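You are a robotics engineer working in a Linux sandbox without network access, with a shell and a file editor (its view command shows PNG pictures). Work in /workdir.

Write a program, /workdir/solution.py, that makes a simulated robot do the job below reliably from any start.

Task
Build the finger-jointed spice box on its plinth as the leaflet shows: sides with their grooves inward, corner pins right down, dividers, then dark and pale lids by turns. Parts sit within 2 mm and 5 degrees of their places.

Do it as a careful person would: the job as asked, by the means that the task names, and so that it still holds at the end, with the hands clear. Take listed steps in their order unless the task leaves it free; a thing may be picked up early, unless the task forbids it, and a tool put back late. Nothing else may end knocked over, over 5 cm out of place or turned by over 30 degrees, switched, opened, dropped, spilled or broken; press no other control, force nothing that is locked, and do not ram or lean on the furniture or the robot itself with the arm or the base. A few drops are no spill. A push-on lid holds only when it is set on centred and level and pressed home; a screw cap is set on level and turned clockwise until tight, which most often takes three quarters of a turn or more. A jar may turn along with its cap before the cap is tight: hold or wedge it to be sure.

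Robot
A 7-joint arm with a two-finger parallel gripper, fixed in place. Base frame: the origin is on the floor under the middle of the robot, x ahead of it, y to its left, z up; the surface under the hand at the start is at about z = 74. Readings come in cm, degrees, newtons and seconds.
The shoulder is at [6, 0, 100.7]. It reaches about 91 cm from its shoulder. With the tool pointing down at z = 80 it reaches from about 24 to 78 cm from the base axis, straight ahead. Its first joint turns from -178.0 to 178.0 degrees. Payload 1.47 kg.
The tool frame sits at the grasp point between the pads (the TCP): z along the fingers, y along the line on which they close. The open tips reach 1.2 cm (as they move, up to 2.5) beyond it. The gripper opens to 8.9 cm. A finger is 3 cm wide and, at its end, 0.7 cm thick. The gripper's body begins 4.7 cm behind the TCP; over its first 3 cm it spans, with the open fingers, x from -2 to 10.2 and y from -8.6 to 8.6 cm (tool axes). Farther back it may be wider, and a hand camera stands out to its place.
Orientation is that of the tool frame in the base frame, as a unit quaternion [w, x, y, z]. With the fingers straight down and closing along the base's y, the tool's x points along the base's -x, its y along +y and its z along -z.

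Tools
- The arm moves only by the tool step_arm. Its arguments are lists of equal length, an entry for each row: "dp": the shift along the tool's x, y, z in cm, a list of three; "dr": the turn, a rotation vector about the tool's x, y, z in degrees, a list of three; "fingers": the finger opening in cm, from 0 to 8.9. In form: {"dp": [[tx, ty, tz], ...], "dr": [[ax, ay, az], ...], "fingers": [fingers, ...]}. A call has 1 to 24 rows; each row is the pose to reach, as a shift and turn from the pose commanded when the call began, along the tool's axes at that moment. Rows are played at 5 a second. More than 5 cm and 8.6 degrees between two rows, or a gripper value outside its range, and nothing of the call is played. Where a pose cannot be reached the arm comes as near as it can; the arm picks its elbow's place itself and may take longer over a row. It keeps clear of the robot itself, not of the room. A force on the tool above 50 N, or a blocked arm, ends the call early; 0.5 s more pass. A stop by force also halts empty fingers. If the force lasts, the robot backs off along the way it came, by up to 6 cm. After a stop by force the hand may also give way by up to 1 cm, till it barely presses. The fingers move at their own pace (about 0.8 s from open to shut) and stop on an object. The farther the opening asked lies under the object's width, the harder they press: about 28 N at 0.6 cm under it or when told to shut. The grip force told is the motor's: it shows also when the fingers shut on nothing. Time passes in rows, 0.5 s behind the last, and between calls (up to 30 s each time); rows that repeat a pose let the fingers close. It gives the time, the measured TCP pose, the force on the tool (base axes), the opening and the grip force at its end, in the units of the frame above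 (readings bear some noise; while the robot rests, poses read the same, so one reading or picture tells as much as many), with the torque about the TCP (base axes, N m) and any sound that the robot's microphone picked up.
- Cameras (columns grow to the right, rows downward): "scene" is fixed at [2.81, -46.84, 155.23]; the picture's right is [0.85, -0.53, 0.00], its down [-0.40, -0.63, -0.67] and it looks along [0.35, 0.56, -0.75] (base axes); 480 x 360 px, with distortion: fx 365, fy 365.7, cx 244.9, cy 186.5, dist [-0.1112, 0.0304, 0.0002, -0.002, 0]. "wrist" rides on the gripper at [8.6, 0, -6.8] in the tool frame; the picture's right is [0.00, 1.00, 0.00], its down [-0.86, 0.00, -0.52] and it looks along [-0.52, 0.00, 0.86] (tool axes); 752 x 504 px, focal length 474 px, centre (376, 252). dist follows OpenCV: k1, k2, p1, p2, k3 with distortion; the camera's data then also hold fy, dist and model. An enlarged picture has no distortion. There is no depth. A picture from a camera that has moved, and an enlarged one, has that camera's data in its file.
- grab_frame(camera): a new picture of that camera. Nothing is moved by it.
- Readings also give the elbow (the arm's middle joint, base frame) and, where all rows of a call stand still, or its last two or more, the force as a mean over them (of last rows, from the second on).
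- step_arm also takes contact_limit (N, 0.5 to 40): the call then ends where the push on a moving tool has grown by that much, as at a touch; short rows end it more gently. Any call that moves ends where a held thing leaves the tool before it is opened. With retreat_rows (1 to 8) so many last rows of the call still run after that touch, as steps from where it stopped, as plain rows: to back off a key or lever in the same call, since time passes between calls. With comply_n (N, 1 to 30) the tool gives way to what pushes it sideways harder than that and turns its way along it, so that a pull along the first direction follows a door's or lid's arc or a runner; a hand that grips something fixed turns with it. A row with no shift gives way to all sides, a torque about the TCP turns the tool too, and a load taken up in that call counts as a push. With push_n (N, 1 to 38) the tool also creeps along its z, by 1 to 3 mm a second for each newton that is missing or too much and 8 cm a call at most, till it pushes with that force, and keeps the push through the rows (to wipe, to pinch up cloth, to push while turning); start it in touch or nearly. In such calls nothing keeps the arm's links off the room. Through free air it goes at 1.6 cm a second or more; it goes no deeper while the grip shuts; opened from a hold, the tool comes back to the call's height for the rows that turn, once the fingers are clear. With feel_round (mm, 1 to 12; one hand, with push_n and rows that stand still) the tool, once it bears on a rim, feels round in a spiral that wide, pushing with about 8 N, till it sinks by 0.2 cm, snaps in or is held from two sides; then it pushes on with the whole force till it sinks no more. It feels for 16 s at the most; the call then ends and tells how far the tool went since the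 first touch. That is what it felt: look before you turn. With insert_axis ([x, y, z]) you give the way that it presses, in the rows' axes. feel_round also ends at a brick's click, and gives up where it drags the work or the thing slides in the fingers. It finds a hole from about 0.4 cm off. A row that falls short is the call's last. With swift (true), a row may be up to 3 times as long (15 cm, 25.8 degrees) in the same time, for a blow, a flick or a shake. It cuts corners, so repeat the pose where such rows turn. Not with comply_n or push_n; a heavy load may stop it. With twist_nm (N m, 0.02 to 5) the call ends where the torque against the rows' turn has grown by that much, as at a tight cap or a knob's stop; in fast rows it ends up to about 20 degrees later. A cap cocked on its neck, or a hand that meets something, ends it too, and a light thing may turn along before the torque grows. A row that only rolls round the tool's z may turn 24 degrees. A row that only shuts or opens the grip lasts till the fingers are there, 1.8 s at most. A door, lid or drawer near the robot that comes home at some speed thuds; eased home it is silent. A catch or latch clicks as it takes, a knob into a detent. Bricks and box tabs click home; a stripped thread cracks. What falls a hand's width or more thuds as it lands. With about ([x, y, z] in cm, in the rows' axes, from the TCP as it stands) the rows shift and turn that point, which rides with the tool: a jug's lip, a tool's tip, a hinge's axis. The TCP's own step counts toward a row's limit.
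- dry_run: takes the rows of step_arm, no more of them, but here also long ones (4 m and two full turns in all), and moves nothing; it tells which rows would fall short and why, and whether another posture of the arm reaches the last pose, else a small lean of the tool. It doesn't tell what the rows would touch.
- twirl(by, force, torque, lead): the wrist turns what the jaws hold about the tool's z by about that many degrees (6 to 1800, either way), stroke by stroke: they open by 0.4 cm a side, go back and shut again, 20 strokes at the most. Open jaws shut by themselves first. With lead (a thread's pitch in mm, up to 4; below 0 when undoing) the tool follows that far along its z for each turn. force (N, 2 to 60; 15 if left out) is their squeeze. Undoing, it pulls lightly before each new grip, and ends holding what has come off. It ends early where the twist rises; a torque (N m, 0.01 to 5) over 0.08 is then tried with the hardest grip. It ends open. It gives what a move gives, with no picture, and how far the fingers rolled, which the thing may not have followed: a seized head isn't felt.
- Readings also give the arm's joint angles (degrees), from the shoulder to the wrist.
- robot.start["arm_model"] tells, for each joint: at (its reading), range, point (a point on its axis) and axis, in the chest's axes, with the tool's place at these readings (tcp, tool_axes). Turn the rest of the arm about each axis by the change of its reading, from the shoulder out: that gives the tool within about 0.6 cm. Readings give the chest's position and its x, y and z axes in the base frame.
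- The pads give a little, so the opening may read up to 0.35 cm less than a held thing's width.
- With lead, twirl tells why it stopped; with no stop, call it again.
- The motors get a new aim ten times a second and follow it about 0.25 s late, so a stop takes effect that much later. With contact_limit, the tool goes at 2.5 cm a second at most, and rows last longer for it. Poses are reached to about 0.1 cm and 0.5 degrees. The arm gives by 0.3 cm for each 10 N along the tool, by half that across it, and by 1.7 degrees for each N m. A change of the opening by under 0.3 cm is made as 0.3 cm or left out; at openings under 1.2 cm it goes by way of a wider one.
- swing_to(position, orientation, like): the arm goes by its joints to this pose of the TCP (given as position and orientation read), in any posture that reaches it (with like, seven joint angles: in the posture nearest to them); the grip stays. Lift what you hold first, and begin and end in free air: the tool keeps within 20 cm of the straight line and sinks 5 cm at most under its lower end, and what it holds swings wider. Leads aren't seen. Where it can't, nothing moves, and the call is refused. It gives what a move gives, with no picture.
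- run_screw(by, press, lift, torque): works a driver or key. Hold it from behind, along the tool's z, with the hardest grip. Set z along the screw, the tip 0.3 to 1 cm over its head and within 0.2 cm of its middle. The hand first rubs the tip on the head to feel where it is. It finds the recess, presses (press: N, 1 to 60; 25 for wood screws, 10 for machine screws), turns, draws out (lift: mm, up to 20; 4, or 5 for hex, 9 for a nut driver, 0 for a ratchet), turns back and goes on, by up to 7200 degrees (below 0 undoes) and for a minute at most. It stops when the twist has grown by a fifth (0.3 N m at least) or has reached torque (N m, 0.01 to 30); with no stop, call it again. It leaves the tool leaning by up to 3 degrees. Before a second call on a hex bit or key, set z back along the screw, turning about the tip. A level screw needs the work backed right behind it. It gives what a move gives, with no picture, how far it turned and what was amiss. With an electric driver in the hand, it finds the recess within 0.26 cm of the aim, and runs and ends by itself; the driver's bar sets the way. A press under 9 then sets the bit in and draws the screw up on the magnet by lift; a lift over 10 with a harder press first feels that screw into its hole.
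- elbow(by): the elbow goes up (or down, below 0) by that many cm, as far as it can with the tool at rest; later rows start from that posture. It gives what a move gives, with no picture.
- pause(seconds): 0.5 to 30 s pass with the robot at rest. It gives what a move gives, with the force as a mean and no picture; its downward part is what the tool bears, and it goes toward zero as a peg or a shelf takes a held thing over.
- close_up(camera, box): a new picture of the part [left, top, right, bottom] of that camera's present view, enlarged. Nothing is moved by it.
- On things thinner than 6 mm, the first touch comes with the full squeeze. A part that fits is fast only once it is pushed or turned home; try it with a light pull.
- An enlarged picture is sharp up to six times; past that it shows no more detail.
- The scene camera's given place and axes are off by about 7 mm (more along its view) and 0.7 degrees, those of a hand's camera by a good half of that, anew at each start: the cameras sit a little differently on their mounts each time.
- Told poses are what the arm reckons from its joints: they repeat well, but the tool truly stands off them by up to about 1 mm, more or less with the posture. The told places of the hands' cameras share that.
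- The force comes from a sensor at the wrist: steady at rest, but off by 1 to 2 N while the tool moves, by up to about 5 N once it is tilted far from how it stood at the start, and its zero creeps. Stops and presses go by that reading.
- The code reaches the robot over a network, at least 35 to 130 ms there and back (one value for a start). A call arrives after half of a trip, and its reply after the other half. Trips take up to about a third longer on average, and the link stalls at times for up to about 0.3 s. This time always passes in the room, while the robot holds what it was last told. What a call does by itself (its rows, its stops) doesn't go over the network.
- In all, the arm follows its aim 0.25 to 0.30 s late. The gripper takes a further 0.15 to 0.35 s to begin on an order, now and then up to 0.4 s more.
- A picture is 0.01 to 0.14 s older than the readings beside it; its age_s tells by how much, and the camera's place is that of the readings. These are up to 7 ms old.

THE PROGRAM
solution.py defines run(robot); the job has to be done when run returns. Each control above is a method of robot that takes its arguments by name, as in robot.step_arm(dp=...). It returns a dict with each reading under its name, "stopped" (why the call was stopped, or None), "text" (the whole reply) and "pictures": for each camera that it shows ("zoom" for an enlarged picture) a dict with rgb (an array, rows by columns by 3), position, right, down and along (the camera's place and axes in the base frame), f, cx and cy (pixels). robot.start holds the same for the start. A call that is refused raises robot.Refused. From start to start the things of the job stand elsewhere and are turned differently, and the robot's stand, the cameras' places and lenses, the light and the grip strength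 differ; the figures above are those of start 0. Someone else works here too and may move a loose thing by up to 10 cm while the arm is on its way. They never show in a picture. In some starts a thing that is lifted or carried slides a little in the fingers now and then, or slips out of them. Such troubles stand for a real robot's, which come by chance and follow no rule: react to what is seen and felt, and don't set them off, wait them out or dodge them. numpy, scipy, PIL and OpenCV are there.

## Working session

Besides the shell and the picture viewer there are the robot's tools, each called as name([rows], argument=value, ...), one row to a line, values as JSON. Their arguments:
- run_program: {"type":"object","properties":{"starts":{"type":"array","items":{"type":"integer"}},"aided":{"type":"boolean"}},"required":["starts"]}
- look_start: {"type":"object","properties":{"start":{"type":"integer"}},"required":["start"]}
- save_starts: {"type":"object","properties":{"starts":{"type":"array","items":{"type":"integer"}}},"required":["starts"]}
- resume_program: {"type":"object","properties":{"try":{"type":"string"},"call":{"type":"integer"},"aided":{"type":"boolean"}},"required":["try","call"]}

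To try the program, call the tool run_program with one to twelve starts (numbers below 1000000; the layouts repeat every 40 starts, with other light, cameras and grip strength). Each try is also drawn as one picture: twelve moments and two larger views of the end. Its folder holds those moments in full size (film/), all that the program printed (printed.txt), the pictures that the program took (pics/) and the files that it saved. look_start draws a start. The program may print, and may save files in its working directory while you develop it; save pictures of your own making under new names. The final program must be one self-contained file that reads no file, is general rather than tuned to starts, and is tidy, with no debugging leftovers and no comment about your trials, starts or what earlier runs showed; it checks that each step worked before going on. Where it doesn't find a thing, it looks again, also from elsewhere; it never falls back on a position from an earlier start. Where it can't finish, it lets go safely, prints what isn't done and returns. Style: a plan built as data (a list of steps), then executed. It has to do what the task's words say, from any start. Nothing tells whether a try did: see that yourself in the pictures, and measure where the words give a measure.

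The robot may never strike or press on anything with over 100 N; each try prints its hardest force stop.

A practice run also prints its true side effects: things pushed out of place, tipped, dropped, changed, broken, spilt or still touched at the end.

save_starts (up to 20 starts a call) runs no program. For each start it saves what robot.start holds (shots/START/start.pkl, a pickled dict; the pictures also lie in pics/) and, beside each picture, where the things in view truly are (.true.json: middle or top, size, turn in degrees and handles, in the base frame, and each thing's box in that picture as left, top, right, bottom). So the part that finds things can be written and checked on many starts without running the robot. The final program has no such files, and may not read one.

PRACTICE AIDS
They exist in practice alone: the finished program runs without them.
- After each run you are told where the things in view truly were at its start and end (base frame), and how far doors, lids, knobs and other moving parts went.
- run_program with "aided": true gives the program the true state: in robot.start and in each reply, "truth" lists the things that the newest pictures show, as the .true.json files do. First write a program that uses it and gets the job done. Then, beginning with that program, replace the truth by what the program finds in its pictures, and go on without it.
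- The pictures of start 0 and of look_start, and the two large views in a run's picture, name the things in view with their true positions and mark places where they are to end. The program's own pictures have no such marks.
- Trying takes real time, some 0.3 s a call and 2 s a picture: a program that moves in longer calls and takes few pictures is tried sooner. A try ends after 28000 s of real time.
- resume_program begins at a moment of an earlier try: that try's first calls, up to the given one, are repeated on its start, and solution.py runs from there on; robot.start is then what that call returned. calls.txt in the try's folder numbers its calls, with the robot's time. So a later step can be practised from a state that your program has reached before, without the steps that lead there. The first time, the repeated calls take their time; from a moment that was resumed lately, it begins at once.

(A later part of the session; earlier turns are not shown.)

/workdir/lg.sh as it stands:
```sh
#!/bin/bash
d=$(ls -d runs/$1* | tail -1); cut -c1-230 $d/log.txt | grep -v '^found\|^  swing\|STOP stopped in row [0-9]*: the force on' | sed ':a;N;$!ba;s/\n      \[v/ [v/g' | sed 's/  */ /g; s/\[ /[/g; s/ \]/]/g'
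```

```bash
cd /workdir && cat src/e_arm.py src/f_grasp.py
```

```text
# ---------------------------------------------------------------- the arm

SHOULDER = np.array([6.0, 0.0, 100.7])
WRIST_BACK, WRIST_ASIDE, ARM_SPAN = 24.7, 7.6, 64.9
DOWN = np.diag([-1.0, 1.0, -1.0])
WIDE_OPEN = 8.9
GIVE = np.array([0.015, 0.015, 0.03])       # cm for each newton along the tool's axes
PLUMB = -31.0                               # the lean at which the hand camera looks straight down


class Trouble(Exception):
    """Something did not go as it should; the step is taken up again."""


class OutOfReach(Trouble):
    """The arm has run out of reach in the posture that it is in."""


def pointing(yaw, lean=0.0):
    """The tool's axes when the camera looks along yaw; a lean below zero lifts the camera."""
    return turn((0, 0, yaw)) @ turn((0, -lean, 0)) @ DOWN


def bearing(pose):
    """The hand's yaw from the arm's direction. The last joint has its stop near 0 and 360."""
    return (heading(pose.R[:, 1]) - 90 - heading(pose.p - SHOULDER)) % 360


def spare_reach(pose):
    axis = pose.R[:, 2]
    wrist = pose.p - WRIST_BACK * axis - SHOULDER
    return ARM_SPAN - math.hypot(wrist @ axis, np.linalg.norm(np.cross(wrist, axis)) - WRIST_ASIDE)


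def within_reach(pose, spare):
    """The pose, drawn in toward the robot as far as need be."""
    inward = 0.25 * unit((SHOULDER - pose.p) * (1, 1, 0))
    return next((near for near in (pose.shifted(k * inward) for k in range(200)) if spare_reach(near) > spare), pose)


def path(start, end, stride):
    """Poses along a straight line; the hand turns the way that keeps the last joint off its stop."""
    def state(pose):
        level = turn((0, 0, 90 - heading(pose.R[:, 1]))) @ pose.R @ DOWN
        return np.concatenate([pose.p, [bearing(pose)], rotvec(level)])

    first, last = state(start), state(end)
    for count in itertools.count(max(1, math.ceil(np.linalg.norm(end.p - start.p) / stride))):
        poses = [Pose(s[:3], turn((0, 0, s[3] + heading(s[:3] - SHOULDER))) @ turn(s[4:]) @ DOWN)
                 for s in np.linspace(first, last, count + 1)]
        if all(np.trace(a.R.T @ b.R) > 1 + 2 * math.cos(math.radians(8)) for a, b in zip(poses, poses[1:])):
            return poses[1:]


class Arm:
    """Moves the tool in the base frame, and keeps track of the pose that is commanded."""

    def __init__(self, robot):
        self.robot, self.state = robot, robot.start
        self.aim, self.opening = self.tool, WIDE_OPEN
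        self.mount, self.seats = Body("mount", Pose(), Shape()), []

    @property
    def tool(self):
        w, x, y, z = self.state["orientation"]
        return Pose(self.state["position"], Rotation.from_quat((x, y, z, w)).as_matrix())

    @property
    def width(self):
        return self.state["width"]

    @property
    def force(self):
        return np.array(self.state["contact_force"])

    def play(self, poses, **options):
        """Runs through the poses. Returns whether a touch ended it early."""
        for first in range(0, len(poses), 24):
            rows, before = poses[first:first + 24], self.force
            shifts, turns = zip(*(pose.offset_from(self.aim) for pose in rows))
            try:
                self.state = self.robot.step_arm(dp=np.array(shifts).tolist(), dr=np.array(turns).tolist(),
                                                 fingers=[min(self.opening, WIDE_OPEN)] * len(rows), **options)
            except self.robot.Refused as refusal:
                raise Trouble(str(refusal)) from refusal
            if "heard" in self.state["text"]: log("  SOUND", self.state["text"].split("heard")[1][:40].replace("\n", " "))  #D
            if self.state["stopped"]: log("  STOP", self.state["stopped"][:40], self.force, self.width)  #D
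            if "as much as was asked" in (self.state["stopped"] or ""):
                way, tool = unit(rows[-1].p - self.aim.p), self.tool
                pushed = tool.p - tool.R @ (GIVE * (tool.R.T @ (self.force - before)))
                on_line = self.aim.p + way * ((pushed - self.aim.p) @ way)
                self.aim = Pose(on_line if math.dist(on_line, pushed) < 0.1 else pushed, self.aim.R)      # it may have given way
                return True
            if self.state["stopped"] or "out of reach" in self.state["text"]:
                self.aim = self.tool
                raise Trouble(self.state["stopped"]) if self.state["stopped"] else OutOfReach("a pose was out of reach")
            self.aim = rows[-1]
        return False

    def route(self, stops, stride):
        """The poses on the way through the stops, ending with a short rest."""
        poses = [self.aim]
        for stop in stops:
            poses += path(poses[-1], stop, stride)
        return poses[1:] + poses[-1:] * 2

    def move(self, *stops, stride=4.5):
        self.play(self.route(stops, stride))

    def wait(self, seconds):
        self.state = self.robot.pause(seconds=seconds)

    def feel(self, goal, stride, limit=5.0):
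        """Goes straight toward goal. Returns whether it touched something on the way."""
        return self.play(path(self.aim, goal, stride), contact_limit=limit)

    def grip(self, opening):
        self.opening = opening
        self.play([self.aim])

    def swing(self, pose):
        """Goes to pose in the posture with the elbow up if it can, which also renews the commanded pose."""
        x, y, z, w = Rotation.from_matrix(pose.R).as_quat()
        like = [heading(pose.p - SHOULDER), 0, 0, 110, 0, 70, 180 - bearing(pose)]
        with suppress(self.robot.Refused):
            self.state = self.robot.swing_to(position=pose.p.tolist(), orientation=[w, x, y, z], like=like)
            self.aim = self.tool if self.state["stopped"] else pose
            log("  swing", self.state["joint angles"], self.state["stopped"], (self.tool.p - pose.p))  #D
        self.move(pose)

    def look(self):
        """A view from the hand camera, whose told place is steadier than the tool's own reading."""
        reply = self.robot.grab_frame(camera="wrist")
        View.truth = reply.get("truth")  #D
        picture = reply["pictures"]["wrist"]
        self.seats.append(self.tool.inv @ camera_of(picture))
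        return View(picture, camera_of(picture) @ self.seat.inv, self.width, self.mount)

    @property
    def seat(self):
        """The camera's told place on the tool."""
        return Pose(np.mean([s.p for s in self.seats], 0), Rotation.from_matrix([s.R for s in self.seats]).mean().as_matrix())


# ---------------------------------------------------------------- grasps

FINGER = 3.0                # how wide a finger is
PAD = np.mgrid[-1.5:1.5:31j, 0:1, -3:0:31j].reshape(3, -1).T        # points on a pad, from the middle of its end
PLAY = 1.2                  # how much wider than a part the fingers open
STAND_OFF = 4.0             # how far from a grasp the last look is taken
HOPELESS = 100.0            # the cost of what cannot be done


@cache
def hand_points(width):
    """Points on the hand's body and on its fingers, in the tool's frame."""
    blocks = ((4.0, 13.0 + width / 2, (-7.7, -2.5)), (7.6, 11.0, (-15.0, -5.5)), ((-6.5, -3.8), 5.0, (-13.0, -7.5)),
              (11.0, 11.0, (-30.0, -15.0)))
    camera = surface(block((6.8, 10.6), 4.0, (-9.0, -4.7)), 1.2)
    fingers = hand_shape(width).boxes[:4]
    tips = np.vstack([surface(box, 0.2) for box in fingers[:2]])
    return (np.vstack([surface(block(*ranges), 2.5) for ranges in blocks] + [camera]),
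            np.vstack([surface(box, 0.7) for box in fingers] + [tips[tips[:, 2] == tips[:, 2].max()]]))


@dataclass
class Grasp:
    pose: Pose              # the tool, in the part's frame
    width: float
    cost: float

    def effort(self, pose, obstacles, lift=12.0):
        """How awkward this grasp is on a part at that pose: for tilt, reach, the last joint and room."""
        tool = pose @ self.pose
        tilt, roll = math.degrees(math.acos(-tool.R[2, 2] * 0.9999)), abs(math.degrees(math.asin(tool.R[2, 1] * 0.9999)))
        joint = 180 - abs(bearing(tool) - 180)
        if tilt > 66 or roll > 48 or joint < 10:
            return HOPELESS
        raised = tool.shifted(lift * UP)
        reach = min(spare_reach(tool), spare_reach(raised))
        if reach < 0.5:
            return HOPELESS
        body, fingers = hand_points(self.width + PLAY)
        swept = np.vstack([tool(body), tool(body - STAND_OFF * UP), raised(body)])
        room = min(clearance(swept, obstacles), 2.5 + 12 * clearance(tool(fingers) + 0.1 * UP, obstacles))
        shutting = [(x, side * (self.width + PLAY / 2) / 2, finger_tip(self.width) - 0.4) for x in (-1.4, 0, 1.4) for side in (-1, 1)]
        if room < 0.3 or clearance(tool(shutting), obstacles) < 0:
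            return HOPELESS
        return (5 * max(3 - reach, 0) + max(60 - joint, 0) ** 2 / 150 + (180 - joint) / 200
                + 3 * max(2.5 - room, 0) ** 2 + (tilt / 30) ** 2 + (roll / 15) ** 2)


@dataclass
class Ridge:
    """A stretch of a part that the fingers can straddle. Its frame has x along it and z out of the part."""
    frame: Pose
    width: float            # between the pads
    depth: float            # how far down over it the fingers go
    half: float = 0.0       # how far along it they may sit

    def grasps(self, shape, leans, turns, shares):
        for lean, yaw, shift in itertools.product(leans, turns, {self.half * share for share in shares}):
            axes = pointing(yaw, lean)
            pad = (PAD + finger_tip(self.width) * UP) @ axes.T
            level = pad[:, 2].min() + self.depth
            x, y, _ = pad[pad[:, 2] < level].mean(0)
            pose = self.frame @ Pose((shift - x, -y, -level), axes)
            if clearance(pose(hand_points(self.width)[0]), [Body("part", Pose(), shape)]) > 0:
                yield Grasp(pose, self.width, abs(lean) / 10 + abs(shift) / 1.5 + 4 * max(1.5 - self.depth, 0))


def board_ridges(length, thickness, height):
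    """A board's top edge and foot edge, and its two faces."""
    def frame(roll, out):
        return Pose(UP * height / 2, turn((roll, 0, 0))) @ Pose(UP * out)

    half, depths = length / 2 - 2.5, {thickness - 0.04, min(thickness - 0.04, 0.75)}
    return ([Ridge(frame(roll, height / 2), thickness, depth, half) for roll in (0, 180) for depth in (2.4, 1.2)]
            + [Ridge(frame(roll, thickness / 2), height, depth, half) for roll in (90, -90) for depth in depths])


@dataclass
class Handling:
    """How a kind of part is held and put in."""
    ridges: list            # it is put in by the first one
    turns: tuple            # the ways that the hand may stand to that one
    twins: list             # the turns about its middle that leave it looking the same
    entry: float            # how far over its seat it may first touch
    guides: tuple = ()      # the kinds of part that its two ends are lined up with
    touch: float = 3.5      # the force that tells that it has missed the way in
    probes: int = 1         # in how many steps it enters; that force is read at rest after each
    home: float = 1.3       # from this far over its seat it is let go and pressed home
    lowest: float = -1.2    # how far the fingers may take it
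    pressed: float = -0.8   # how far they may press it; a load on a lid would wedge the sides apart
    freedom: tuple = ()     # what the camera can tell of how it lies in the fingers
    slips: tuple = tuple(Pose(-drop * UP) for drop in np.arange(0.2, 1.7, 0.1))     # how it may have moved in them


def side_handling(length, guides):
    return Handling(board_ridges(length - 2 * JOINT_DEPTH, WALL, HEIGHT), (0, 180), [(0, 0, 0)], HEIGHT, guides,
                    freedom=(0.04, 0.05, 0.04, 0.05, 0.2, 0.1))


def divider_handling(length, height, guides, **depths):
    return Handling(board_ridges(length, PLY, height), (0, 180), HALF_TURN, HEIGHT - FLOOR, guides, 1.2, 7, **depths)


LONG, SHORT = ("long side",), ("short side",)
HALF_TURN = [(0, 0, 0), (0, 0, 180)]
PIN_RIDGES = [Ridge(Pose(UP * PIN_LENGTH), 1.1, 1.3), Ridge(Pose((0.55, 0, 7.7), turn((0, 90, 0))), 1.1, 1.02),
              Ridge(Pose((SHANK, 0, 3.3), turn((0, 90, 0))), 2 * SHANK, 0.55, 1.8)]
PIN = Handling(PIN_RIDGES, (0,), [(0, 0, a) for a in range(0, 360, 30)], PIN_LENGTH - PIN_HEAD, LONG + SHORT, 12.0, lowest=0.15,
               freedom=(0, 0, 0.04, 0, 0, 0), slips=tuple(Pose(rise * UP) for rise in np.arange(-0.6, 3.3, 0.15)))
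LID_RIDGES = [Ridge(Pose(UP * KNOB_TOP), 2 * KNOB, 1.65), Ridge(Pose(R=turn((180, 0, 0))), 5.4, 1.4, 3.0)]
LID = Handling(LID_RIDGES, tuple(range(0, 360, 15)), HALF_TURN, LID_TOP, 2 * LONG, home=0.35, lowest=0.1, pressed=0.1,
               freedom=(0.04, 0.05, 0.04, 0.05, 0.2, 3),
               slips=tuple(Pose.flat(0, 0, -drop, yaw) for drop in np.arange(0, 1.1, 0.15) for yaw in range(-8, 9, 2)))
HANDLING = {
    "long side": side_handling(LENGTH, ()),
    "short side": side_handling(WIDTH, 2 * LONG),
    "pin": PIN,
    "long divider": divider_handling(22.1, 4.7, 2 * SHORT),
    "cross divider": divider_handling(11.0, 5.5, 2 * LONG, home=2.1, lowest=1.85),
    "dark lid": LID,
    "pale lid": LID,
}


@dataclass
class Move:
    cost: float
    part: Body
    pose: Pose              # the part's pose, or the twin of it that the grasp is meant for
    grasp: Grasp
    goal: Pose              # a seat in the plinth's frame if the move is final, else a rest
    final: bool


def twins(kind, pose):
    return [pose @ Pose(R=turn(twin)).about(SHAPES[kind].middle) for twin in HANDLING[kind].twins]


@cache
def seating_grasps(kind):
    handling = HANDLING[kind]
    return list(handling.ridges[0].grasps(SHAPES[kind], range(0, -51, -10), handling.turns, (0, -0.32, 0.32, -0.64, 0.64)))


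@cache
def all_grasps(kind):
    return [grasp for ridge in HANDLING[kind].ridges
            for grasp in ridge.grasps(SHAPES[kind], range(-60, 61, 15), (0, 180), (-1, -1 / 3, 1 / 3, 1))]      # clear of slots and grooves


def laid_flat(kind, stand):
    """The poses in which a board can lie on a rack, to be taken from another direction."""
    shape = SHAPES[kind]
    middle = UP * (stand.shape.corners[:, 2].max() + shape.size[1] / 2)
    return [stand.pose @ Pose(middle, turn((0, 0, yaw)) @ turn((roll, 0, 0))) @ Pose(-shape.middle)
            for yaw in range(0, 360, 45) for roll in (90, -90)]


def on_end(kind, stand):
    """The poses in which a part can stand on one end in a slot, to be taken by another face."""
    shape, poses = SHAPES[kind], []
    roll, middle = (90, (0, 0, LID_TOP / 2)) if kind.endswith("lid") else (0, shape.middle)
    spare = (stand.shape.size[0] - 2.2) / 2 - 3.5
    for end, yaw, x in itertools.product((-90, 90), (0, 180), (-spare, 0, spare)):
        axes = turn((0, 0, yaw)) @ turn((0, end, 0)) @ turn((roll, 0, 0))
        poses.append(stand.pose @ Pose((x, 0, shape.size[0] / 2), axes) @ Pose(-np.array(middle)))
    return poses
```

```bash
cd /workdir && cat src/a_geom.py src/b_shapes.py; ls runs/035_start67 runs/035_start67/* | head -60
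```

```text
"""Builds the finger-jointed spice box: sides, corner pins, dividers and lids.

Every part is found by fitting a model of its edges to pictures of the hand camera, measured
again in the fingers, put in by feel and checked by sight. Lengths are in cm, angles in degrees.
"""
import itertools
import math
from collections import Counter
from contextlib import suppress
from dataclasses import dataclass, field
from functools import cache, cached_property

import cv2
import numpy as np
from scipy import ndimage
from scipy.spatial.transform import Rotation

UP = np.array([0.0, 0.0, 1.0])


# ---------------------------------------------------------------- poses

def turn(rotvec):
    return Rotation.from_rotvec(rotvec, degrees=True).as_matrix()


def rotvec(matrix):
    return Rotation.from_matrix(matrix).as_rotvec(degrees=True)


def wrap(angle):
    return (angle + 180.0) % 360.0 - 180.0


def heading(vector):
    return math.degrees(math.atan2(vector[1], vector[0]))


def unit(v):
    return v / np.maximum(np.linalg.norm(v, axis=-1, keepdims=True), 1e-9)


class Pose:
    """A rigid frame: origin p, and axes in the columns of R."""

    def __init__(self, p=(0, 0, 0), R=np.eye(3)):
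        self.p, self.R = np.array(p, float), np.array(R, float)

    @classmethod
    def flat(cls, x, y, z, yaw=0.0):
        return cls((x, y, z), turn((0, 0, yaw)))

    def __matmul__(self, other):
        return Pose(self.p + self.R @ other.p, self.R @ other.R)

    def __call__(self, points):
        return np.asarray(points, float) @ self.R.T + self.p

    @property
    def inv(self):
        back = np.linalg.inv(self.R)
        return Pose(-back @ self.p, back)

    @property
    def yaw(self):
        return heading(self.R[:, 0])

    def shifted(self, by):
        return Pose(self.p + by, self.R)

    def about(self, point):
        """The same turn, made about this point and not about the origin."""
        return Pose(point - self.R @ point, self.R)

    def is_near(self, other):
        return np.linalg.norm(self.p - other.p) < 3 and np.linalg.norm(self.R - other.R) < 0.3

    def offset_from(self, other):
        """Shift and turn that lead from other to this pose, in other's axes."""
        step = other.inv @ self
        return step.p, rotvec(step.R)


# ---------------------------------------------------------------- what the things look like

COLOURS = {                                  # lit from above, in shade, and with glare
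    "mat": ((90, 140, 140), (52, 82, 82), (130, 180, 180)),
    "dark": ((42, 43, 46), (18, 16, 14), (66, 68, 78)),
    "walnut": ((131, 106, 87), (95, 76, 62), (160, 132, 111)),
    "pine": ((221, 198, 162), (150, 125, 96), (240, 236, 230)),
    "beech": ((240, 185, 130), (105, 72, 44), (170, 122, 80)),
    "brass": ((131, 107, 39), (60, 50, 20), (170, 140, 60)),
    "blue": ((106, 140, 182), (72, 87, 100), (150, 175, 205)),
}
MATERIALS = list(COLOURS)
DARK, WALNUT = MATERIALS.index("dark"), MATERIALS.index("walnut")
WARM = [MATERIALS.index(material) for material in ("walnut", "pine", "beech", "brass")]
PALETTE = np.array(list(COLOURS.values()), float)
EDGE, HOLE, FLANK = range(3)
CHAMFER = 0.06


def block(x, y, z):
    """A box from three ranges; a single number stands for a range about zero."""
    spans = [(-s / 2, s / 2) if np.isscalar(s) else s for s in (x, y, z)]
    return np.array(spans, float).T


def surface(box, spacing=1.5):
    """Points spread over the faces of a box."""
    axes = [np.linspace(a, b, 2 + int((b - a) / spacing)) for a, b in box.T]
    points = np.array(list(itertools.product(*axes)))
    return points[np.isclose(points[:, None], box).any((1, 2))]


class Shape:
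    """Solid boxes, which hide things, and points along the edges, which are looked for in pictures.

    An edge point is a row of: place, direction, the normals of its two faces, radius, kind, material.
    """

    def __init__(self):
        self.boxes, self.box_material, self.edges = np.zeros((0, 2, 3)), np.zeros(0, int), np.zeros((0, 15))

    def _edges(self, place, along, a, b, radius, kind, material):
        columns = [np.broadcast_to(v, place.shape) for v in (place, along, a, b)]
        tail = np.broadcast_to([radius, kind, MATERIALS.index(material)], (len(place), 3))
        self.edges = np.vstack([self.edges, np.hstack(columns + [tail])])

    def solid(self, material, boxes):
        self.boxes = np.concatenate([self.boxes, boxes])
        self.box_material = np.append(self.box_material, [MATERIALS.index(material)] * len(boxes))
        return self

    @cached_property
    def corners(self):
        return np.array(list(itertools.product(*zip(self.boxes.min((0, 1)), self.boxes.max((0, 1))))))

    @cached_property
    def middle(self):
        return self.corners.mean(0)

    @cached_property
    def size(self):
        return np.ptp(self.corners, axis=0)

    def contains(self, points):
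        inside = (points[:, None] > self.boxes[:, 0]) & (points[:, None] < self.boxes[:, 1])
        return inside.all(2).any(1)

    def board(self, material, boxes, chamfer=CHAMFER, spacing=0.25):
        """Boxes that join to one piece, with the outer edges of that piece."""
        self.solid(material, boxes)
        axes = np.eye(3)
        for box, k, i, j in itertools.product(boxes, range(3), (0, 1), (0, 1)):
            u, v, length = (k + 1) % 3, (k + 2) % 3, box[1, k] - box[0, k]
            count = max(4, round(length / spacing))
            place = np.zeros((count, 3))
            place[:, k] = box[0, k] + length * (np.arange(count) + 1) / (count + 1)
            place[:, u], place[:, v] = box[i, u], box[j, v]
            a, b = axes[u] * (2 * i - 1), axes[v] * (2 * j - 1)
            covered = [self.contains(place + 0.01 * d) for d in (a + b, a - b, b - a)]
            self._edges(place[~np.any(covered, 0)], axes[k], a, b, chamfer, EDGE, material)
        return self

    def _ring(self, centre, radius, count):
        angle = np.arange(count) * 2 * np.pi / count
        out = np.column_stack([np.cos(angle), np.sin(angle), np.zeros(count)])
        return np.array(centre) + radius * out, np.cross(UP, out), out

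    def holes(self, material, centres, radius):
        for centre in centres:
            place, along, out = self._ring(centre, radius, 24)
            self._edges(place, along, UP, -out, 0.0, HOLE, material)
        return self

    def rod(self, material, radius, low, high, chamfer=0.0, rims=(1,)):
        """An upright cylinder on the shape's axis; rims tells which of its ends are free."""
        self.solid(material, [block(1.6 * radius, 1.6 * radius, (low, high))])
        z = np.arange(low + 0.2, high - 0.15, 0.25)
        for side in (-1, 1):
            self._edges(z[:, None] * UP, side * UP, UP, UP, radius, FLANK, material)
        for end in rims:
            place, along, out = self._ring((0, 0, high if end > 0 else low), radius, 32)
            self._edges(place, along, end * UP, out, chamfer, EDGE, material)
        return self


WALL, HEIGHT, PLY = 1.4, 6.0, 0.5            # thickness and height of a side, thickness of a divider
LENGTH, WIDTH, BAY = 24.3, 13.2, 5.5         # the box from outside, and the pitch of its bays
GROOVE, GROOVE_DEPTH, JOINT_DEPTH, BORE = 0.62, 0.4, 1.44, 0.362
FLOOR, LEDGE = 0.5, 2.3                      # the raised floor over the ledge, the ledge over the bench
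RACK_TOP = 1.8
CORNER = np.array([LENGTH - WALL, WIDTH - WALL]) / 2
CORNERS = [(sx * CORNER[0], sy * CORNER[1]) for sx in (1, -1) for sy in (1, -1)]
CROSSINGS = (-BAY, 0.0, BAY)
PIN_LENGTH, PIN_HEAD, SHANK = 8.5, 1.6, 0.285
LID_TOP, LID_PLUG, KNOB, KNOB_TOP = 1.3, 0.6, 0.79, 3.25


def between(half, cuts):
    """The stretches of a length that remain between grooves or slots."""
    marks = [-half] + [c + s * GROOVE / 2 for c in cuts for s in (-1, 1)] + [half]
    return list(zip(marks[::2], marks[1::2]))


def side_shape(length, grooves, fingers):
    """x runs along a side, y points out of its grooved face, z up from its foot."""
    half, back = length / 2 - JOINT_DEPTH, WALL / 2 - GROOVE_DEPTH
    boxes = [block(2 * half, (-WALL / 2, back), (0, HEIGHT))]
    boxes += [block(span, (back, WALL / 2), (0, HEIGHT)) for span in between(half, grooves)]
    boxes += [block(span, WALL, z) for z in fingers for span in ((half, length / 2), (-length / 2, -half))]
    bores = [(s * (length - WALL) / 2, 0, fingers[-1][1]) for s in (-1, 1)]
    return Shape().board("pine", boxes).holes("pine", bores, BORE)


def divider_shape(length, height, slots, slotted, whole):
    boxes = [block(length, PLY, whole)] + [block(span, PLY, slotted) for span in between(length / 2, slots)]
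    return Shape().board("beech", boxes)


def pin_shape():
    neck = PIN_LENGTH - PIN_HEAD
    shape = Shape().rod("brass", 0.11, 0, 0.3, rims=(-1,)).rod("brass", SHANK, 0.45, neck, rims=(-1,))
    return shape.rod("brass", 0.55, neck, PIN_LENGTH - 0.12, rims=(-1,)).rod("brass", 0.43, PIN_LENGTH - 0.12, PIN_LENGTH)


def lid_shape(material):
    shape = Shape().board(material, [block(10.8, 5.4, (LID_PLUG, LID_TOP))], 0.08)
    shape.solid(material, [block(10.16, 4.76, (0, LID_PLUG))])
    return shape.rod("beech", KNOB, LID_TOP, KNOB_TOP, 0.16)


def plinth_shape():
    """The origin lies on the ledge that the sides stand on, x runs along the box."""
    shape = Shape().board("dark", [block(30.03, 18.98, (-LEDGE, -0.88))], 0.0, 0.5)
    shape.board("walnut", [block(25.5, 14.4, (-0.88, 0))], spacing=0.5)
    shape.edges = shape.edges[shape.edges[:, [8, 11]].max(1) > 0.5]
    shape.solid("walnut", [block(21.4, 10.3, (0, FLOOR))])
    return shape.holes("walnut", [(x, y, 0) for x, y in CORNERS], BORE)


def leaflet_shape():
    """The room that the leaning leaflet takes up; the origin is the middle of its foot edge."""
    steps = np.arange(0, 27, 3.0)
    return Shape().solid("pine", [block(43.0, (-20.0, -z / 2), (z, z + 3)) for z in steps])


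def hand_shape(width):
    """The fingers at this opening, a little oversize, in the tool's frame."""
    tip = finger_tip(width) + 0.1
    tiers = ((3.2, 0.85, tip), (2.6, 1.7, tip - 0.7), (3.2, 3.0, tip - 3.6))
    return Shape().solid("dark", [block(across, sorted((s * width / 2, s * (width / 2 + thick))), (-4.7, end))
                                  for across, thick, end in tiers for s in (-1, 1)])


def finger_tip(width):
    """How far the fingers reach beyond the grasp point; they swing on an arc."""
    return 2.63 - 0.0255 * (width - 1.85) ** 2


SHAPES = {
    "long side": side_shape(LENGTH, CROSSINGS, ((0, 1.16), (2.44, 3.56), (4.84, HEIGHT))),
    "short side": side_shape(WIDTH, (0.0,), ((1.24, 2.36), (3.64, 4.76))),
    "long divider": divider_shape(22.1, 4.7, CROSSINGS, (2.3, 4.7), (0, 2.3)),
    "cross divider": divider_shape(11.0, 5.5, (0.0,), (0, 2.4), (2.4, 5.5)),
    "pin": pin_shape(),
    "dark lid": lid_shape("walnut"),
    "pale lid": lid_shape("pine"),
    "plinth": plinth_shape(),
    "leaflet": leaflet_shape(),
    "bench": Shape().solid("mat", [block(400.0, 400.0, (-10.0, 0.0))]),
    "rack": Shape().solid("dark", [block(27.0, 5.7, (-0.4, 1.4))]),         # a stand's share for one part
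    "small rack": Shape().solid("dark", [block(13.2, 4.8, (-0.4, 1.4))]),
    "pin block": Shape().solid("dark", [block(4.2, 4.2, (-0.6, 3.0))]),
    "mat": Shape(),
    "robot": Shape().solid("pine", [block(15.0, 15.0, (-30.0, 8.0))]),
}


@dataclass(eq=False)
class Body:
    kind: str
    pose: Pose
    shape: Shape = None
    riders: list = field(default_factory=list)      # the bodies that move with it
    stand: "Body" = None                            # where a part stood at first

    def __post_init__(self):
        self.shape = self.shape or SHAPES[self.kind]

    def put(self, pose):
        for rider in self.riders:
            rider.pose = pose @ self.pose.inv @ rider.pose
        self.pose = pose

    @property
    def middle(self):
        return self.pose(self.shape.middle)

    def distance_from(self, pose):
        """How far its farthest corner is from where it would be at that pose."""
        return np.linalg.norm(self.pose(self.shape.corners) - pose(self.shape.corners), axis=1).max()


def clearance(points, bodies):
    """The least distance from the points to the bodies, if that is small; below zero inside them."""
    least = 9.0
    for body in bodies:
        local = (points - body.pose.p) @ body.pose.R
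        local = local[(np.abs(local - body.shape.middle) < body.shape.size / 2 + 3).all(1), None]
        if len(local):
            outside = np.maximum(body.shape.boxes[:, 0] - local, local - body.shape.boxes[:, 1])
            least = (np.linalg.norm(np.maximum(outside, 0), axis=2) + np.minimum(outside.max(2), 0)).min(initial=least)
    return least
runs/035_start67/calls.txt
runs/035_start67/film.png
runs/035_start67/log.txt
runs/035_start67/printed.txt
runs/035_start67/solution.py
runs/035_start67/state_00.pk
runs/035_start67/state_01.pk
runs/035_start67/state_02.pk
runs/035_start67/state_03.pk
runs/035_start67/state_04.pk
runs/035_start67/state_05.pk
runs/035_start67/state_06.pk
runs/035_start67/state_07.pk
runs/035_start67/state_08.pk
runs/035_start67/state_09.pk
runs/035_start67/state_10.pk
runs/035_start67/state_11.pk
runs/035_start67/state_12.pk
runs/035_start67/state_13.pk
runs/035_start67/state_14.pk
runs/035_start67/state_15.pk
runs/035_start67/state_16.pk
runs/035_start67/state_17.pk
runs/035_start67/state_18.pk
runs/035_start67/state_19.pk
runs/035_start67/state_20.pk
runs/035_start67/state_21.pk
runs/035_start67/v001_search.pk
runs/035_start67/v002_search.pk
runs/035_start67/v003_search.pk
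runs/035_start67/v004_search.pk
runs/035_start67/v005_search.pk
runs/035_start67/v006_search.pk
runs/035_start67/v007_sight.pk
runs/035_start67/v008_sight.pk
runs/035_start67/v009_gripped.pk
runs/035_start67/v010_hold.pk
runs/035_start67/v011_hold.pk
runs/035_start67/v012_hold.pk
runs/035_start67/v013_inspect.pk
runs/035_start67/v014_sight.pk
runs/035_start67/v015_sight.pk
runs/035_start67/v016_gripped.pk
runs/035_start67/v017_hold.pk
runs/035_start67/v018_hold.pk
runs/035_start67/v019_hold.pk
runs/035_start67/v020_inspect.pk
runs/035_start67/v021_sight.pk
runs/035_start67/v022_sight.pk
runs/035_start67/v023_gripped.pk
runs/035_start67/v024_hold.pk
runs/035_start67/v025_hold.pk
runs/035_start67/v026_hold.pk
runs/035_start67/v027_inspect.pk
runs/035_start67/v028_sight.pk
runs/035_start67/v029_sight.pk
runs/035_start67/v030_gripped.pk
runs/035_start67/v031_hold.pk
runs/035_start67/v032_hold.pk
runs/035_start67/v033_hold.pk
```

```bash
cd /workdir && cat dev.py; cat devtail.py | head -80; cat runs/035_start67/printed.txt | tail -30
```

```text
import pickle,glob,os,json,sys
exec(''.join(open(f).read() for f in sorted(glob.glob('/workdir/src/[a-z]_*.py'))))
def log(*a): print(*a)
def keep(*a): pass
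from PIL import Image, ImageDraw
np.set_printoptions(precision=3,suppress=True,linewidth=170)
def tool_of(st):
    q=st['orientation']; return Pose(st['position'],Rotation.from_quat(list(q[1:])+[q[0]]).as_matrix())
def view_of(f,mount):
    r=pickle.load(open(f,'rb')); st=r.get('state',r); p=r['pictures'].get('wrist') or r['pictures']['zoom']
    v=View(p,tool_of(st),st['width'],mount); v.truth=r.get('truth'); v.name=os.path.basename(f); return v
def draw(view,bodies,scene=(),sc=1.0,reach=2):
    im=Image.fromarray(view.rgb).resize((int(752*sc),int(504*sc)),Image.LANCZOS); d=ImageDraw.Draw(im)
    for b in bodies:
        l=outline(b,view,list(dict.fromkeys(list(bodies)+list(scene))))
        if not len(l.local): continue
        l.search(reach)
        for p,m,f,w in zip((l.pixels()+.5)*sc,l.misses(),l.found,l.weight):
            c=('lime' if w>.5 else 'cyan') if f and abs(m)<1.5 else 'red'
            d.rectangle([p[0]-.6,p[1]-.6,p[0]+.6,p[1]+.6],fill=c)
    d.text((3,3),getattr(view,'name',''),fill='yellow')
    return im
def sheet(ims,out='/workdir/pics/a.png',cols=2):
    w=max(i.width for i in ims);h=max(i.height for i in ims)
    M=Image.new('RGB',(w*cols,h*((len(ims)+cols-1)//cols)))
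    for k,i in enumerate(ims): M.paste(i,((k%cols)*w,(k//cols)*h))
    M.save(out)
def ps(p): return f"{p.p} {rotvec(p.R)}"
KIND={'long finger-jointed side':'long side','short finger-jointed side':'short side','long divider':'long divider','cross divider':'cross divider','brass corner pin':'pin','walnut bay lid':'dark lid','pine bay lid':'pale lid'}
def bodies_of(truth):
    return [Body(KIND[t['name']],Pose.flat(t['centre'][0],t['centre'][1],t['foot_top_z'][0],t['yaw'])) for t in truth if t['name'] in KIND]
def slabs(B):
    return [Body('rack',b.pose,Shape().solid('dark',[block(30,8,(-.4,1.4)) if b.kind!='pin' else block(4,4,(-.6,3))])) for b in B if 'lid' not in b.kind]
def fitted(s):
    p,R,L=pickle.load(open(f'runs/008_start{s}/fit.pk','rb'))
    return Body('mount',Pose(p,R),Shape()),[Body(k,Pose(a,b)) for k,a,b in L]
def _view(r,name=''):
    told=Pose(*r['told'])
    pic=dict(rgb=cv2.imdecode(r['rgb'],1),f=r['f'],cx=r['centre'][0]+.5,cy=r['centre'][1]+.5,position=told.p,right=told.R[:,0],down=told.R[:,1],along=told.R[:,2])
    v=View(pic,Pose(*r['tool']),1,Body('mount',Pose(*r['mount']),Shape())); v.hand.shape.boxes=r['hand']; v.name=name; v.truth=r.get('truth')
    return v
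def kept(f):
    r=pickle.load(open(f,'rb')); B=[Body(b[0],Pose(b[1],b[2])) for b in r['bodies']]
    return _view(r,os.path.basename(f)),B[:r['n']],B
def kept_all(f):
    r=pickle.load(open(f,'rb')); B=[Body(b[0],Pose(b[1],b[2])) for b in r['bodies']]
    return [_view(v,f[5:]) for v in r['views']],r['kind'],r['line'],r['likely'] and Pose(*r['likely']),B
def state(run,n):
    import types
    f=sorted(glob.glob(f'runs/{run}*'))[-1]+f'/state_{n:02d}.pk'
    class U(pickle.Unpickler):
        def find_class(s,m,n): return globals()[n] if n in globals() and not m.startswith(('numpy','scipy')) else super().find_class(m,n)
    t,b=U(open(f,'rb')).load(); b.placed={PLAN[k]:p for k,p in b.placed.items()}
    for x in b.scene+b.lost: x.shape=SHAPES[x.kind]
    return b


import pickle, time
np.set_printoptions(precision=2, suppress=True, linewidth=200)
_LOG = open("log.txt", "w"); _N = [0, 0]
def log(*a):
    print(*[round(float(x), 3) if isinstance(x, (float, np.floating)) else x for x in a], file=_LOG, flush=True)
def ps(p): return f"{p.p} {rotvec(p.R).round(1)}"
def _view(view):
    return dict(rgb=cv2.imencode(".png", view.rgb)[1], f=view.f, centre=view.centre, told=(view.told.p, view.told.R), tool=(view.tool.p, view.tool.R),
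                mount=(view.mount.pose.p, view.mount.pose.R), hand=view.hand.shape.boxes, truth=getattr(view, "truth", None))
def keep(view, name, bodies, scene):
    _N[0] += 1
    every = list(dict.fromkeys(list(bodies) + list(scene)))
    pickle.dump(dict(_view(view), n=len(bodies), bodies=[(b.kind, b.pose.p, b.pose.R) for b in every]), open(f"v{_N[0]:03d}_{name}.pk", "wb"))
    log(f"      [v{_N[0]:03d}]")
def keep_all(views, name, kind, line, likely, survey):
    _N[0] += 1
    pickle.dump(dict(views=[_view(v) for v in views], kind=kind, line=line, likely=likely and (likely.p, likely.R), bench=survey.bench,
                     bodies=[(b.kind, b.pose.p, b.pose.R) for b in survey.scene]), open(f"v{_N[0]:03d}_{name}.pk", "wb"))
    log(f"  examine {kind} {line[0]}      [v{_N[0]:03d}]")

import sys, types, base64, zlib
def _module():
    m = types.ModuleType(__name__); m.__dict__.update(_G); sys.modules[__name__] = m
_G = globals()
def dump(builder):
    _module(); arm = builder.arm; robot, state, placed = arm.robot, arm.state, builder.placed
    arm.robot = arm.state = None; builder.placed = {PLAN.index(s): p for s, p in placed.items()}
    pickle.dump((state["t"], builder), open(f"state_{_N[1]:02d}.pk", "wb")); log(f"  (state {_N[1]})"); _N[1] += 1
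    arm.robot, arm.state, builder.placed = robot, state, placed
def resumed(robot, blob):
    _module(); t, builder = pickle.loads(zlib.decompress(base64.b64decode(blob)))
    builder.arm.robot, builder.arm.state = robot, robot.start
    builder.placed = {PLAN[k]: p for k, p in builder.placed.items()}
    for b in builder.scene + builder.lost: b.shape = SHAPES[b.kind]
    log("RESUMED", t, robot.start["t"])
    return builder
cross divider 1: stopped in row 5: the held thing left the tool; the commanded pose is now the measured one
cross divider 1: stopped in row 5: the held thing left the tool; the commanded pose is now the measured one
cross divider 1: the fingers missed the cross divider
cross divider 1: the fingers missed the cross divider
cross divider 1: the cross divider does not go into its stand
cross divider 1: the cross divider does not go into its stand
cross divider 1: the cross divider does not go into its stand
cross divider 1: the cross divider does not go into its stand
cross divider 1: stopped in row 5: the held thing left the tool; the commanded pose is now the measured one
cross divider 1: the cross divider does not go into its stand
cross divider 1: the cross divider does not go into its stand
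cross divider 1: given up
not done: cross divider 1, cross divider 2, cross divider 3, dark lid on bay 1, pale lid on bay 2, dark lid on bay 3, pale lid on bay 4
```

View /workdir/runs/035_start67/film.png

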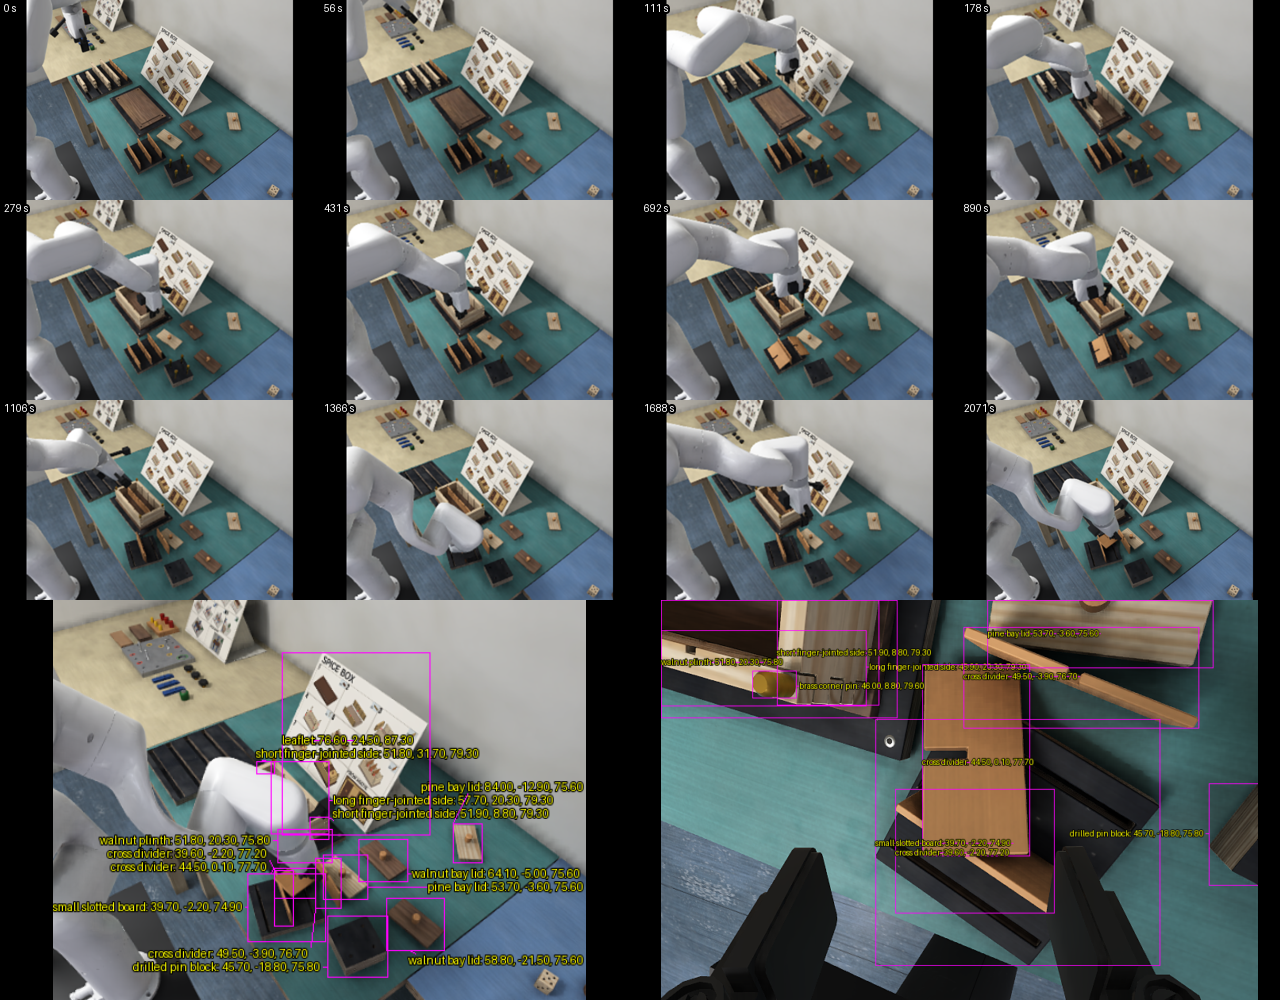

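```bash
cd /workdir && ./lg.sh 035_start72 | cut -c1-200 | awk '/right short side/{f=1} f' | head -110
```

```text
== right short side 223.2
 (state 3)
choice 0.2 True [37.47 48.66 74.31] [-0. -0. 92.4] grasp [-0. -0. 6.22] [180. -0. 0.] 1.4 goal [-11.45 0. 0.] [0. 0. -90.]
 sight 0.94 [-0.01 0.06 0.03] [0.06 -0.02 -0.01] [v025]
 sight 0.97 [-0.04 0. -0.05] [0.07 0.02 -0.06] [v026]
 gripped 1.41 21.9 [-0.3 -0.3 -0.1] [v027]
 lined up [0.07 0.02 0.] [0.03 -0.01 0.]
 STOP stopped in row 6: the held thing left th [0.2 -0.2 -0.2] 0.0
TROUBLE stopped in row 6: the held thing left the tool; the commanded pose is now the measured one
DROPPED short side [37.42 48.61 91.57] in box frame [33.33 14.37 15.42]
== right short side 243.9
 (state 4)
 examine short side [41.09 48.31 73.85] [v028]
 identify [(0.98, 0.65), (0.98, 0.65), (0.98, 0.65), (0.98, 0.65), (0.21, -0.21)]
 level 0.975 0.973 0.316
 inspect [0.02 -0.08]1.0 [-0.01 -0.01]1.0 [-0.01 -0.03]1.0 [v029]
choice 29.6 False [37.86 48.16 76.4] [68. 71.2 71.2] grasp [-1.38 1.95 3.] [84.9 35.2 35.2] 6.0 goal [37.66 42.71 80.9] [67.5 70.5 -67.6]
 sight 1.0 [-0.03 0.04 0.01] [0.03 -0.02 0.18] [v030]
 sight 0.97 [-0.02 -0.01 -0.02] [0.08 -0.05 0.09] [v031]
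 gripped 6.02 22.0 [-1.1 -1. -0.1] [v032]
 put down 0 1.549 [0.2 0.5 -0.4] 6.02
 put down 0.1 1.549 [0.4 0.4 -0.6] 6.02
 put down -0.1 1.539 [0.2 0.5 -0.3] 6.02
 put down 0.2 1.519 [0.4 0.8 -0.6] 6.02
 put down -0.2 1.559 [0.6 0.6 -0.4] 6.02
 put down 0.3 1.529 [0.2 0.3 -0.3] 6.02
 put down -0.3 1.529 [0.1 0.6 -0.3] 6.02
 put down 0.4 1.519 [0.3 0.5 -0.5] 6.02
 put down -0.4 1.559 [0.3 0.5 -0.4] 6.02
 put down 0.55 0.189 [0.2 0.5 -0.4] 6.02
== right short side 385.3
 (state 5)
 examine short side [37.51 39.82 73.85] [v033]
 identify [(0.92, 0.22), (0.92, 0.22), (0.92, 0.22), (0.92, 0.22), (0.92, 0.22)]
 level 0.921 0.922 0.138
 inspect [0.03 -0.09]1.0 [-0.01 -0.02]0.9 [-0. -0.03]1.0 [v034]
choice 13.0 True [37.66 42.74 80.9] [67.6 70.4 -67.6] grasp [-0.74 0. 6.57] [169.1 -0. 61.6] 1.4 goal [-11.45 0. 0.] [0. 0. -90.]
 sight 0.79 [0. 0.05 0.22] [0.1 -0.02 0.03] [v035]
 sight 0.7 [0.02 0. -0.02] [0.12 -0.11 -0.03] [v036]
 gripped 1.41 22.4 [-1.4 -0.6 -0.3] [v037]
 lined up [0.09 0.03 0.] [0.05 -0.01 0.]
 hold 0.87 0.94 [-0.08 -0.01 -0.03] [-0.01 0.12 -0.04]
 box [0.02 0.04] -0.036 [v038]
 hold 0.91 0.91 [-0. 0. 0.] [-0.01 0.02 -0.05]
 box [0.01 0.04] -0.032 [v039]
 hold 0.93 0.95 [0.01 0. -0.] [-0.01 -0.03 -0.04]
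 box [-0. 0.03] 0.011 [v040]
 ledge 0.106 [-1. -1.5 1.3] aim-tool [-0.04 0.03 -0.03]
 slid [-0.7 -1.2 0.2] [0. 0.07 0.18]
 inspect [0.02 -0.08]1.0 [0.07 0.01]0.6 [0.11 -0.02]0.2 [-0.02 -0.07]1.0 [v041]
TROUBLE the near long side stands off its place
== near long side 512.4
 (state 6)
 examine long side [48.17 21.71 73.85] [v042]
 identify [(0.29, 0.11), (0.64, 0.15), (0.58, 0.25), (0.67, 0.19), (0.74, 0.17)]
 level 0.744 0.689 1.306
 examine short side [51.06 27.68 73.85] [v043]
 identify [(0.89, 0.17), (0.57, 0.15), (0.45, -1.97), (0.82, 0.27), (0.85, 0.27)]
 level 0.852 0.853 0.039
 inspect [0.02 -0.08]1.0 [-0.01 -0.09]1.0 [v044]
choice 0.7 True [45.78 15.63 76.14] [-0.8 1.2 -89.9] grasp [0. 0. 6.22] [0. 180. 0.] 1.4 goal [0. 5.9 0.] [0. -0. 180.]
 sight 0.7 [0.17 -0.01 0.04] [0.03 -0.06 -0.01] [v045]
 sight 0.69 [-0.13 0.01 0.05] [0.06 -0.07 -0.02] [v046]
 gripped 1.41 21.0 [0. -0.5 -0.4] [v047]
 lined up [0. 0. 0.] [0. 0. 0.]
 hold 0.58 0.54 [0. -0.01 -0.] [0. -0.01 -0.]
 box [-0.01 0.] 0.013 [v048]
 inspect [0.02 -0.06]0.8 [-0.19 0.09]0.6 [-0.03 -0.06]1.0 [v049]
TROUBLE the near long side stands off its place
== near long side 629.5
 (state 7)
 examine short side [46.51 18.76 73.85] [v050]
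 identify [(0.47, 0.3), (0.46, 0.3), (0.4, 0.27), (0.39, 0.26), (0.74, 0.29)]
 level 0.736 0.736 0.057
 examine long side [45.84 15.92 73.85] [v051]
 identify [(0.54, 0.13), (0.55, 0.21), (0.28, 0.05), (0.55, 0.18), (0.6, 0.25)]
 examine long side [45.84 15.13 77.17] [v052]
 identify [(0.57, 0.12), (0.55, 0.16), (0.51, 0.18), (0.55, 0.16), (0.58, 0.24)]
 examine long side [25.65 19.15 73.85] [v053]
 identify [(0.11, -0.23), (0.06, -0.22), (0.18, -0.22), (0.11, -2.26), (0.59, 0.15)]
 examine long side [46.98 15.39 73.85] [v054]
 identify [(0.56, 0.15), (0.39, 0.2), (0.52, 0.14), (0.57, 0.16), (0.59, 0.26)]
 examine long side [45.84 15.13 77.17] [v055]
 identify [(0.42, 0.19), (0.59, 0.15), (0.43, 0.12), (0.56, 0.21), (0.61, 0.27)]
 level 0.607 0.608 0.109
 inspect [0.03 -0.1]1.0 [-0.02 -0.1]1.0 [v056]
choice 0.7 True [45.88 15.26 76.17] [0. -0. -90.] grasp [0. 0. 6.22] [0. 180. 0.] 1.4 goal [0. 5.9 0.] [0. -0. 180.]
 sight 0.66 [0.07 -0.02 -0.] [0.02 -0.02 -0.07] [v057]
 sight 0.66 [-0.07 0. 0.06] [0.03 0.04 0.05] [v058]
 gripped 1.41 21.5 [0.5 -1. -0.2] [v059]
 lined up [0. 0. 0.] [0. 0. 0.]
 hold 0.51 0.42 [-0.01 -0. 0.02] [0. 0.06 0.08]
 box [-0.02 0.02] 0.009 [v060]
 inspect [0.03 -0.07]0.8 [-0.14 0.06]0.6 [0.01 -0.08]1.0 [v061]
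== left short side 906.7
 (state 8)
 examine short side [50.88 27.55 73.85] [v062]
 identify [(0.9, 0.19), (0.56, 0.27), (0.6, 0.22), (0.55, 0.28), (0.86, 0.28)]
 level 0.859 0.862 0.062
 inspect [-0.01 -0.07]1.0 [-0.21 0.07]0.6 [-0.05 -0.06]1.0 [v063]
TROUBLE the near long side stands off its place
== near long side 961.4
 (state 9)
 examine long side [45.86 15.9 73.85] [v064]
 identify [(0.35, 0.19), (0.52, 0.22), (0.35, 0.17), (0.56, 0.13), (0.61, 0.25)]
 level 0.61 0.613 0.078
 inspect [0.03 -0.07]1.0 [-0.01 -0.06]1.0 [v065]
choice 0.7 True [45.87 15.25 76.2] [0. -0. -90.] grasp [0. 0. 6.22] [0. 180. 0.] 1.4 goal [0. 5.9 0.] [0. -0. 180.]
 sight 0.68 [0.05 -0.01 0.01] [0.02 -0.02 -0.09] [v066]
 sight 0.68 [-0.13 -0.01 0.09] [0.04 0.05 0.13] [v067]
```

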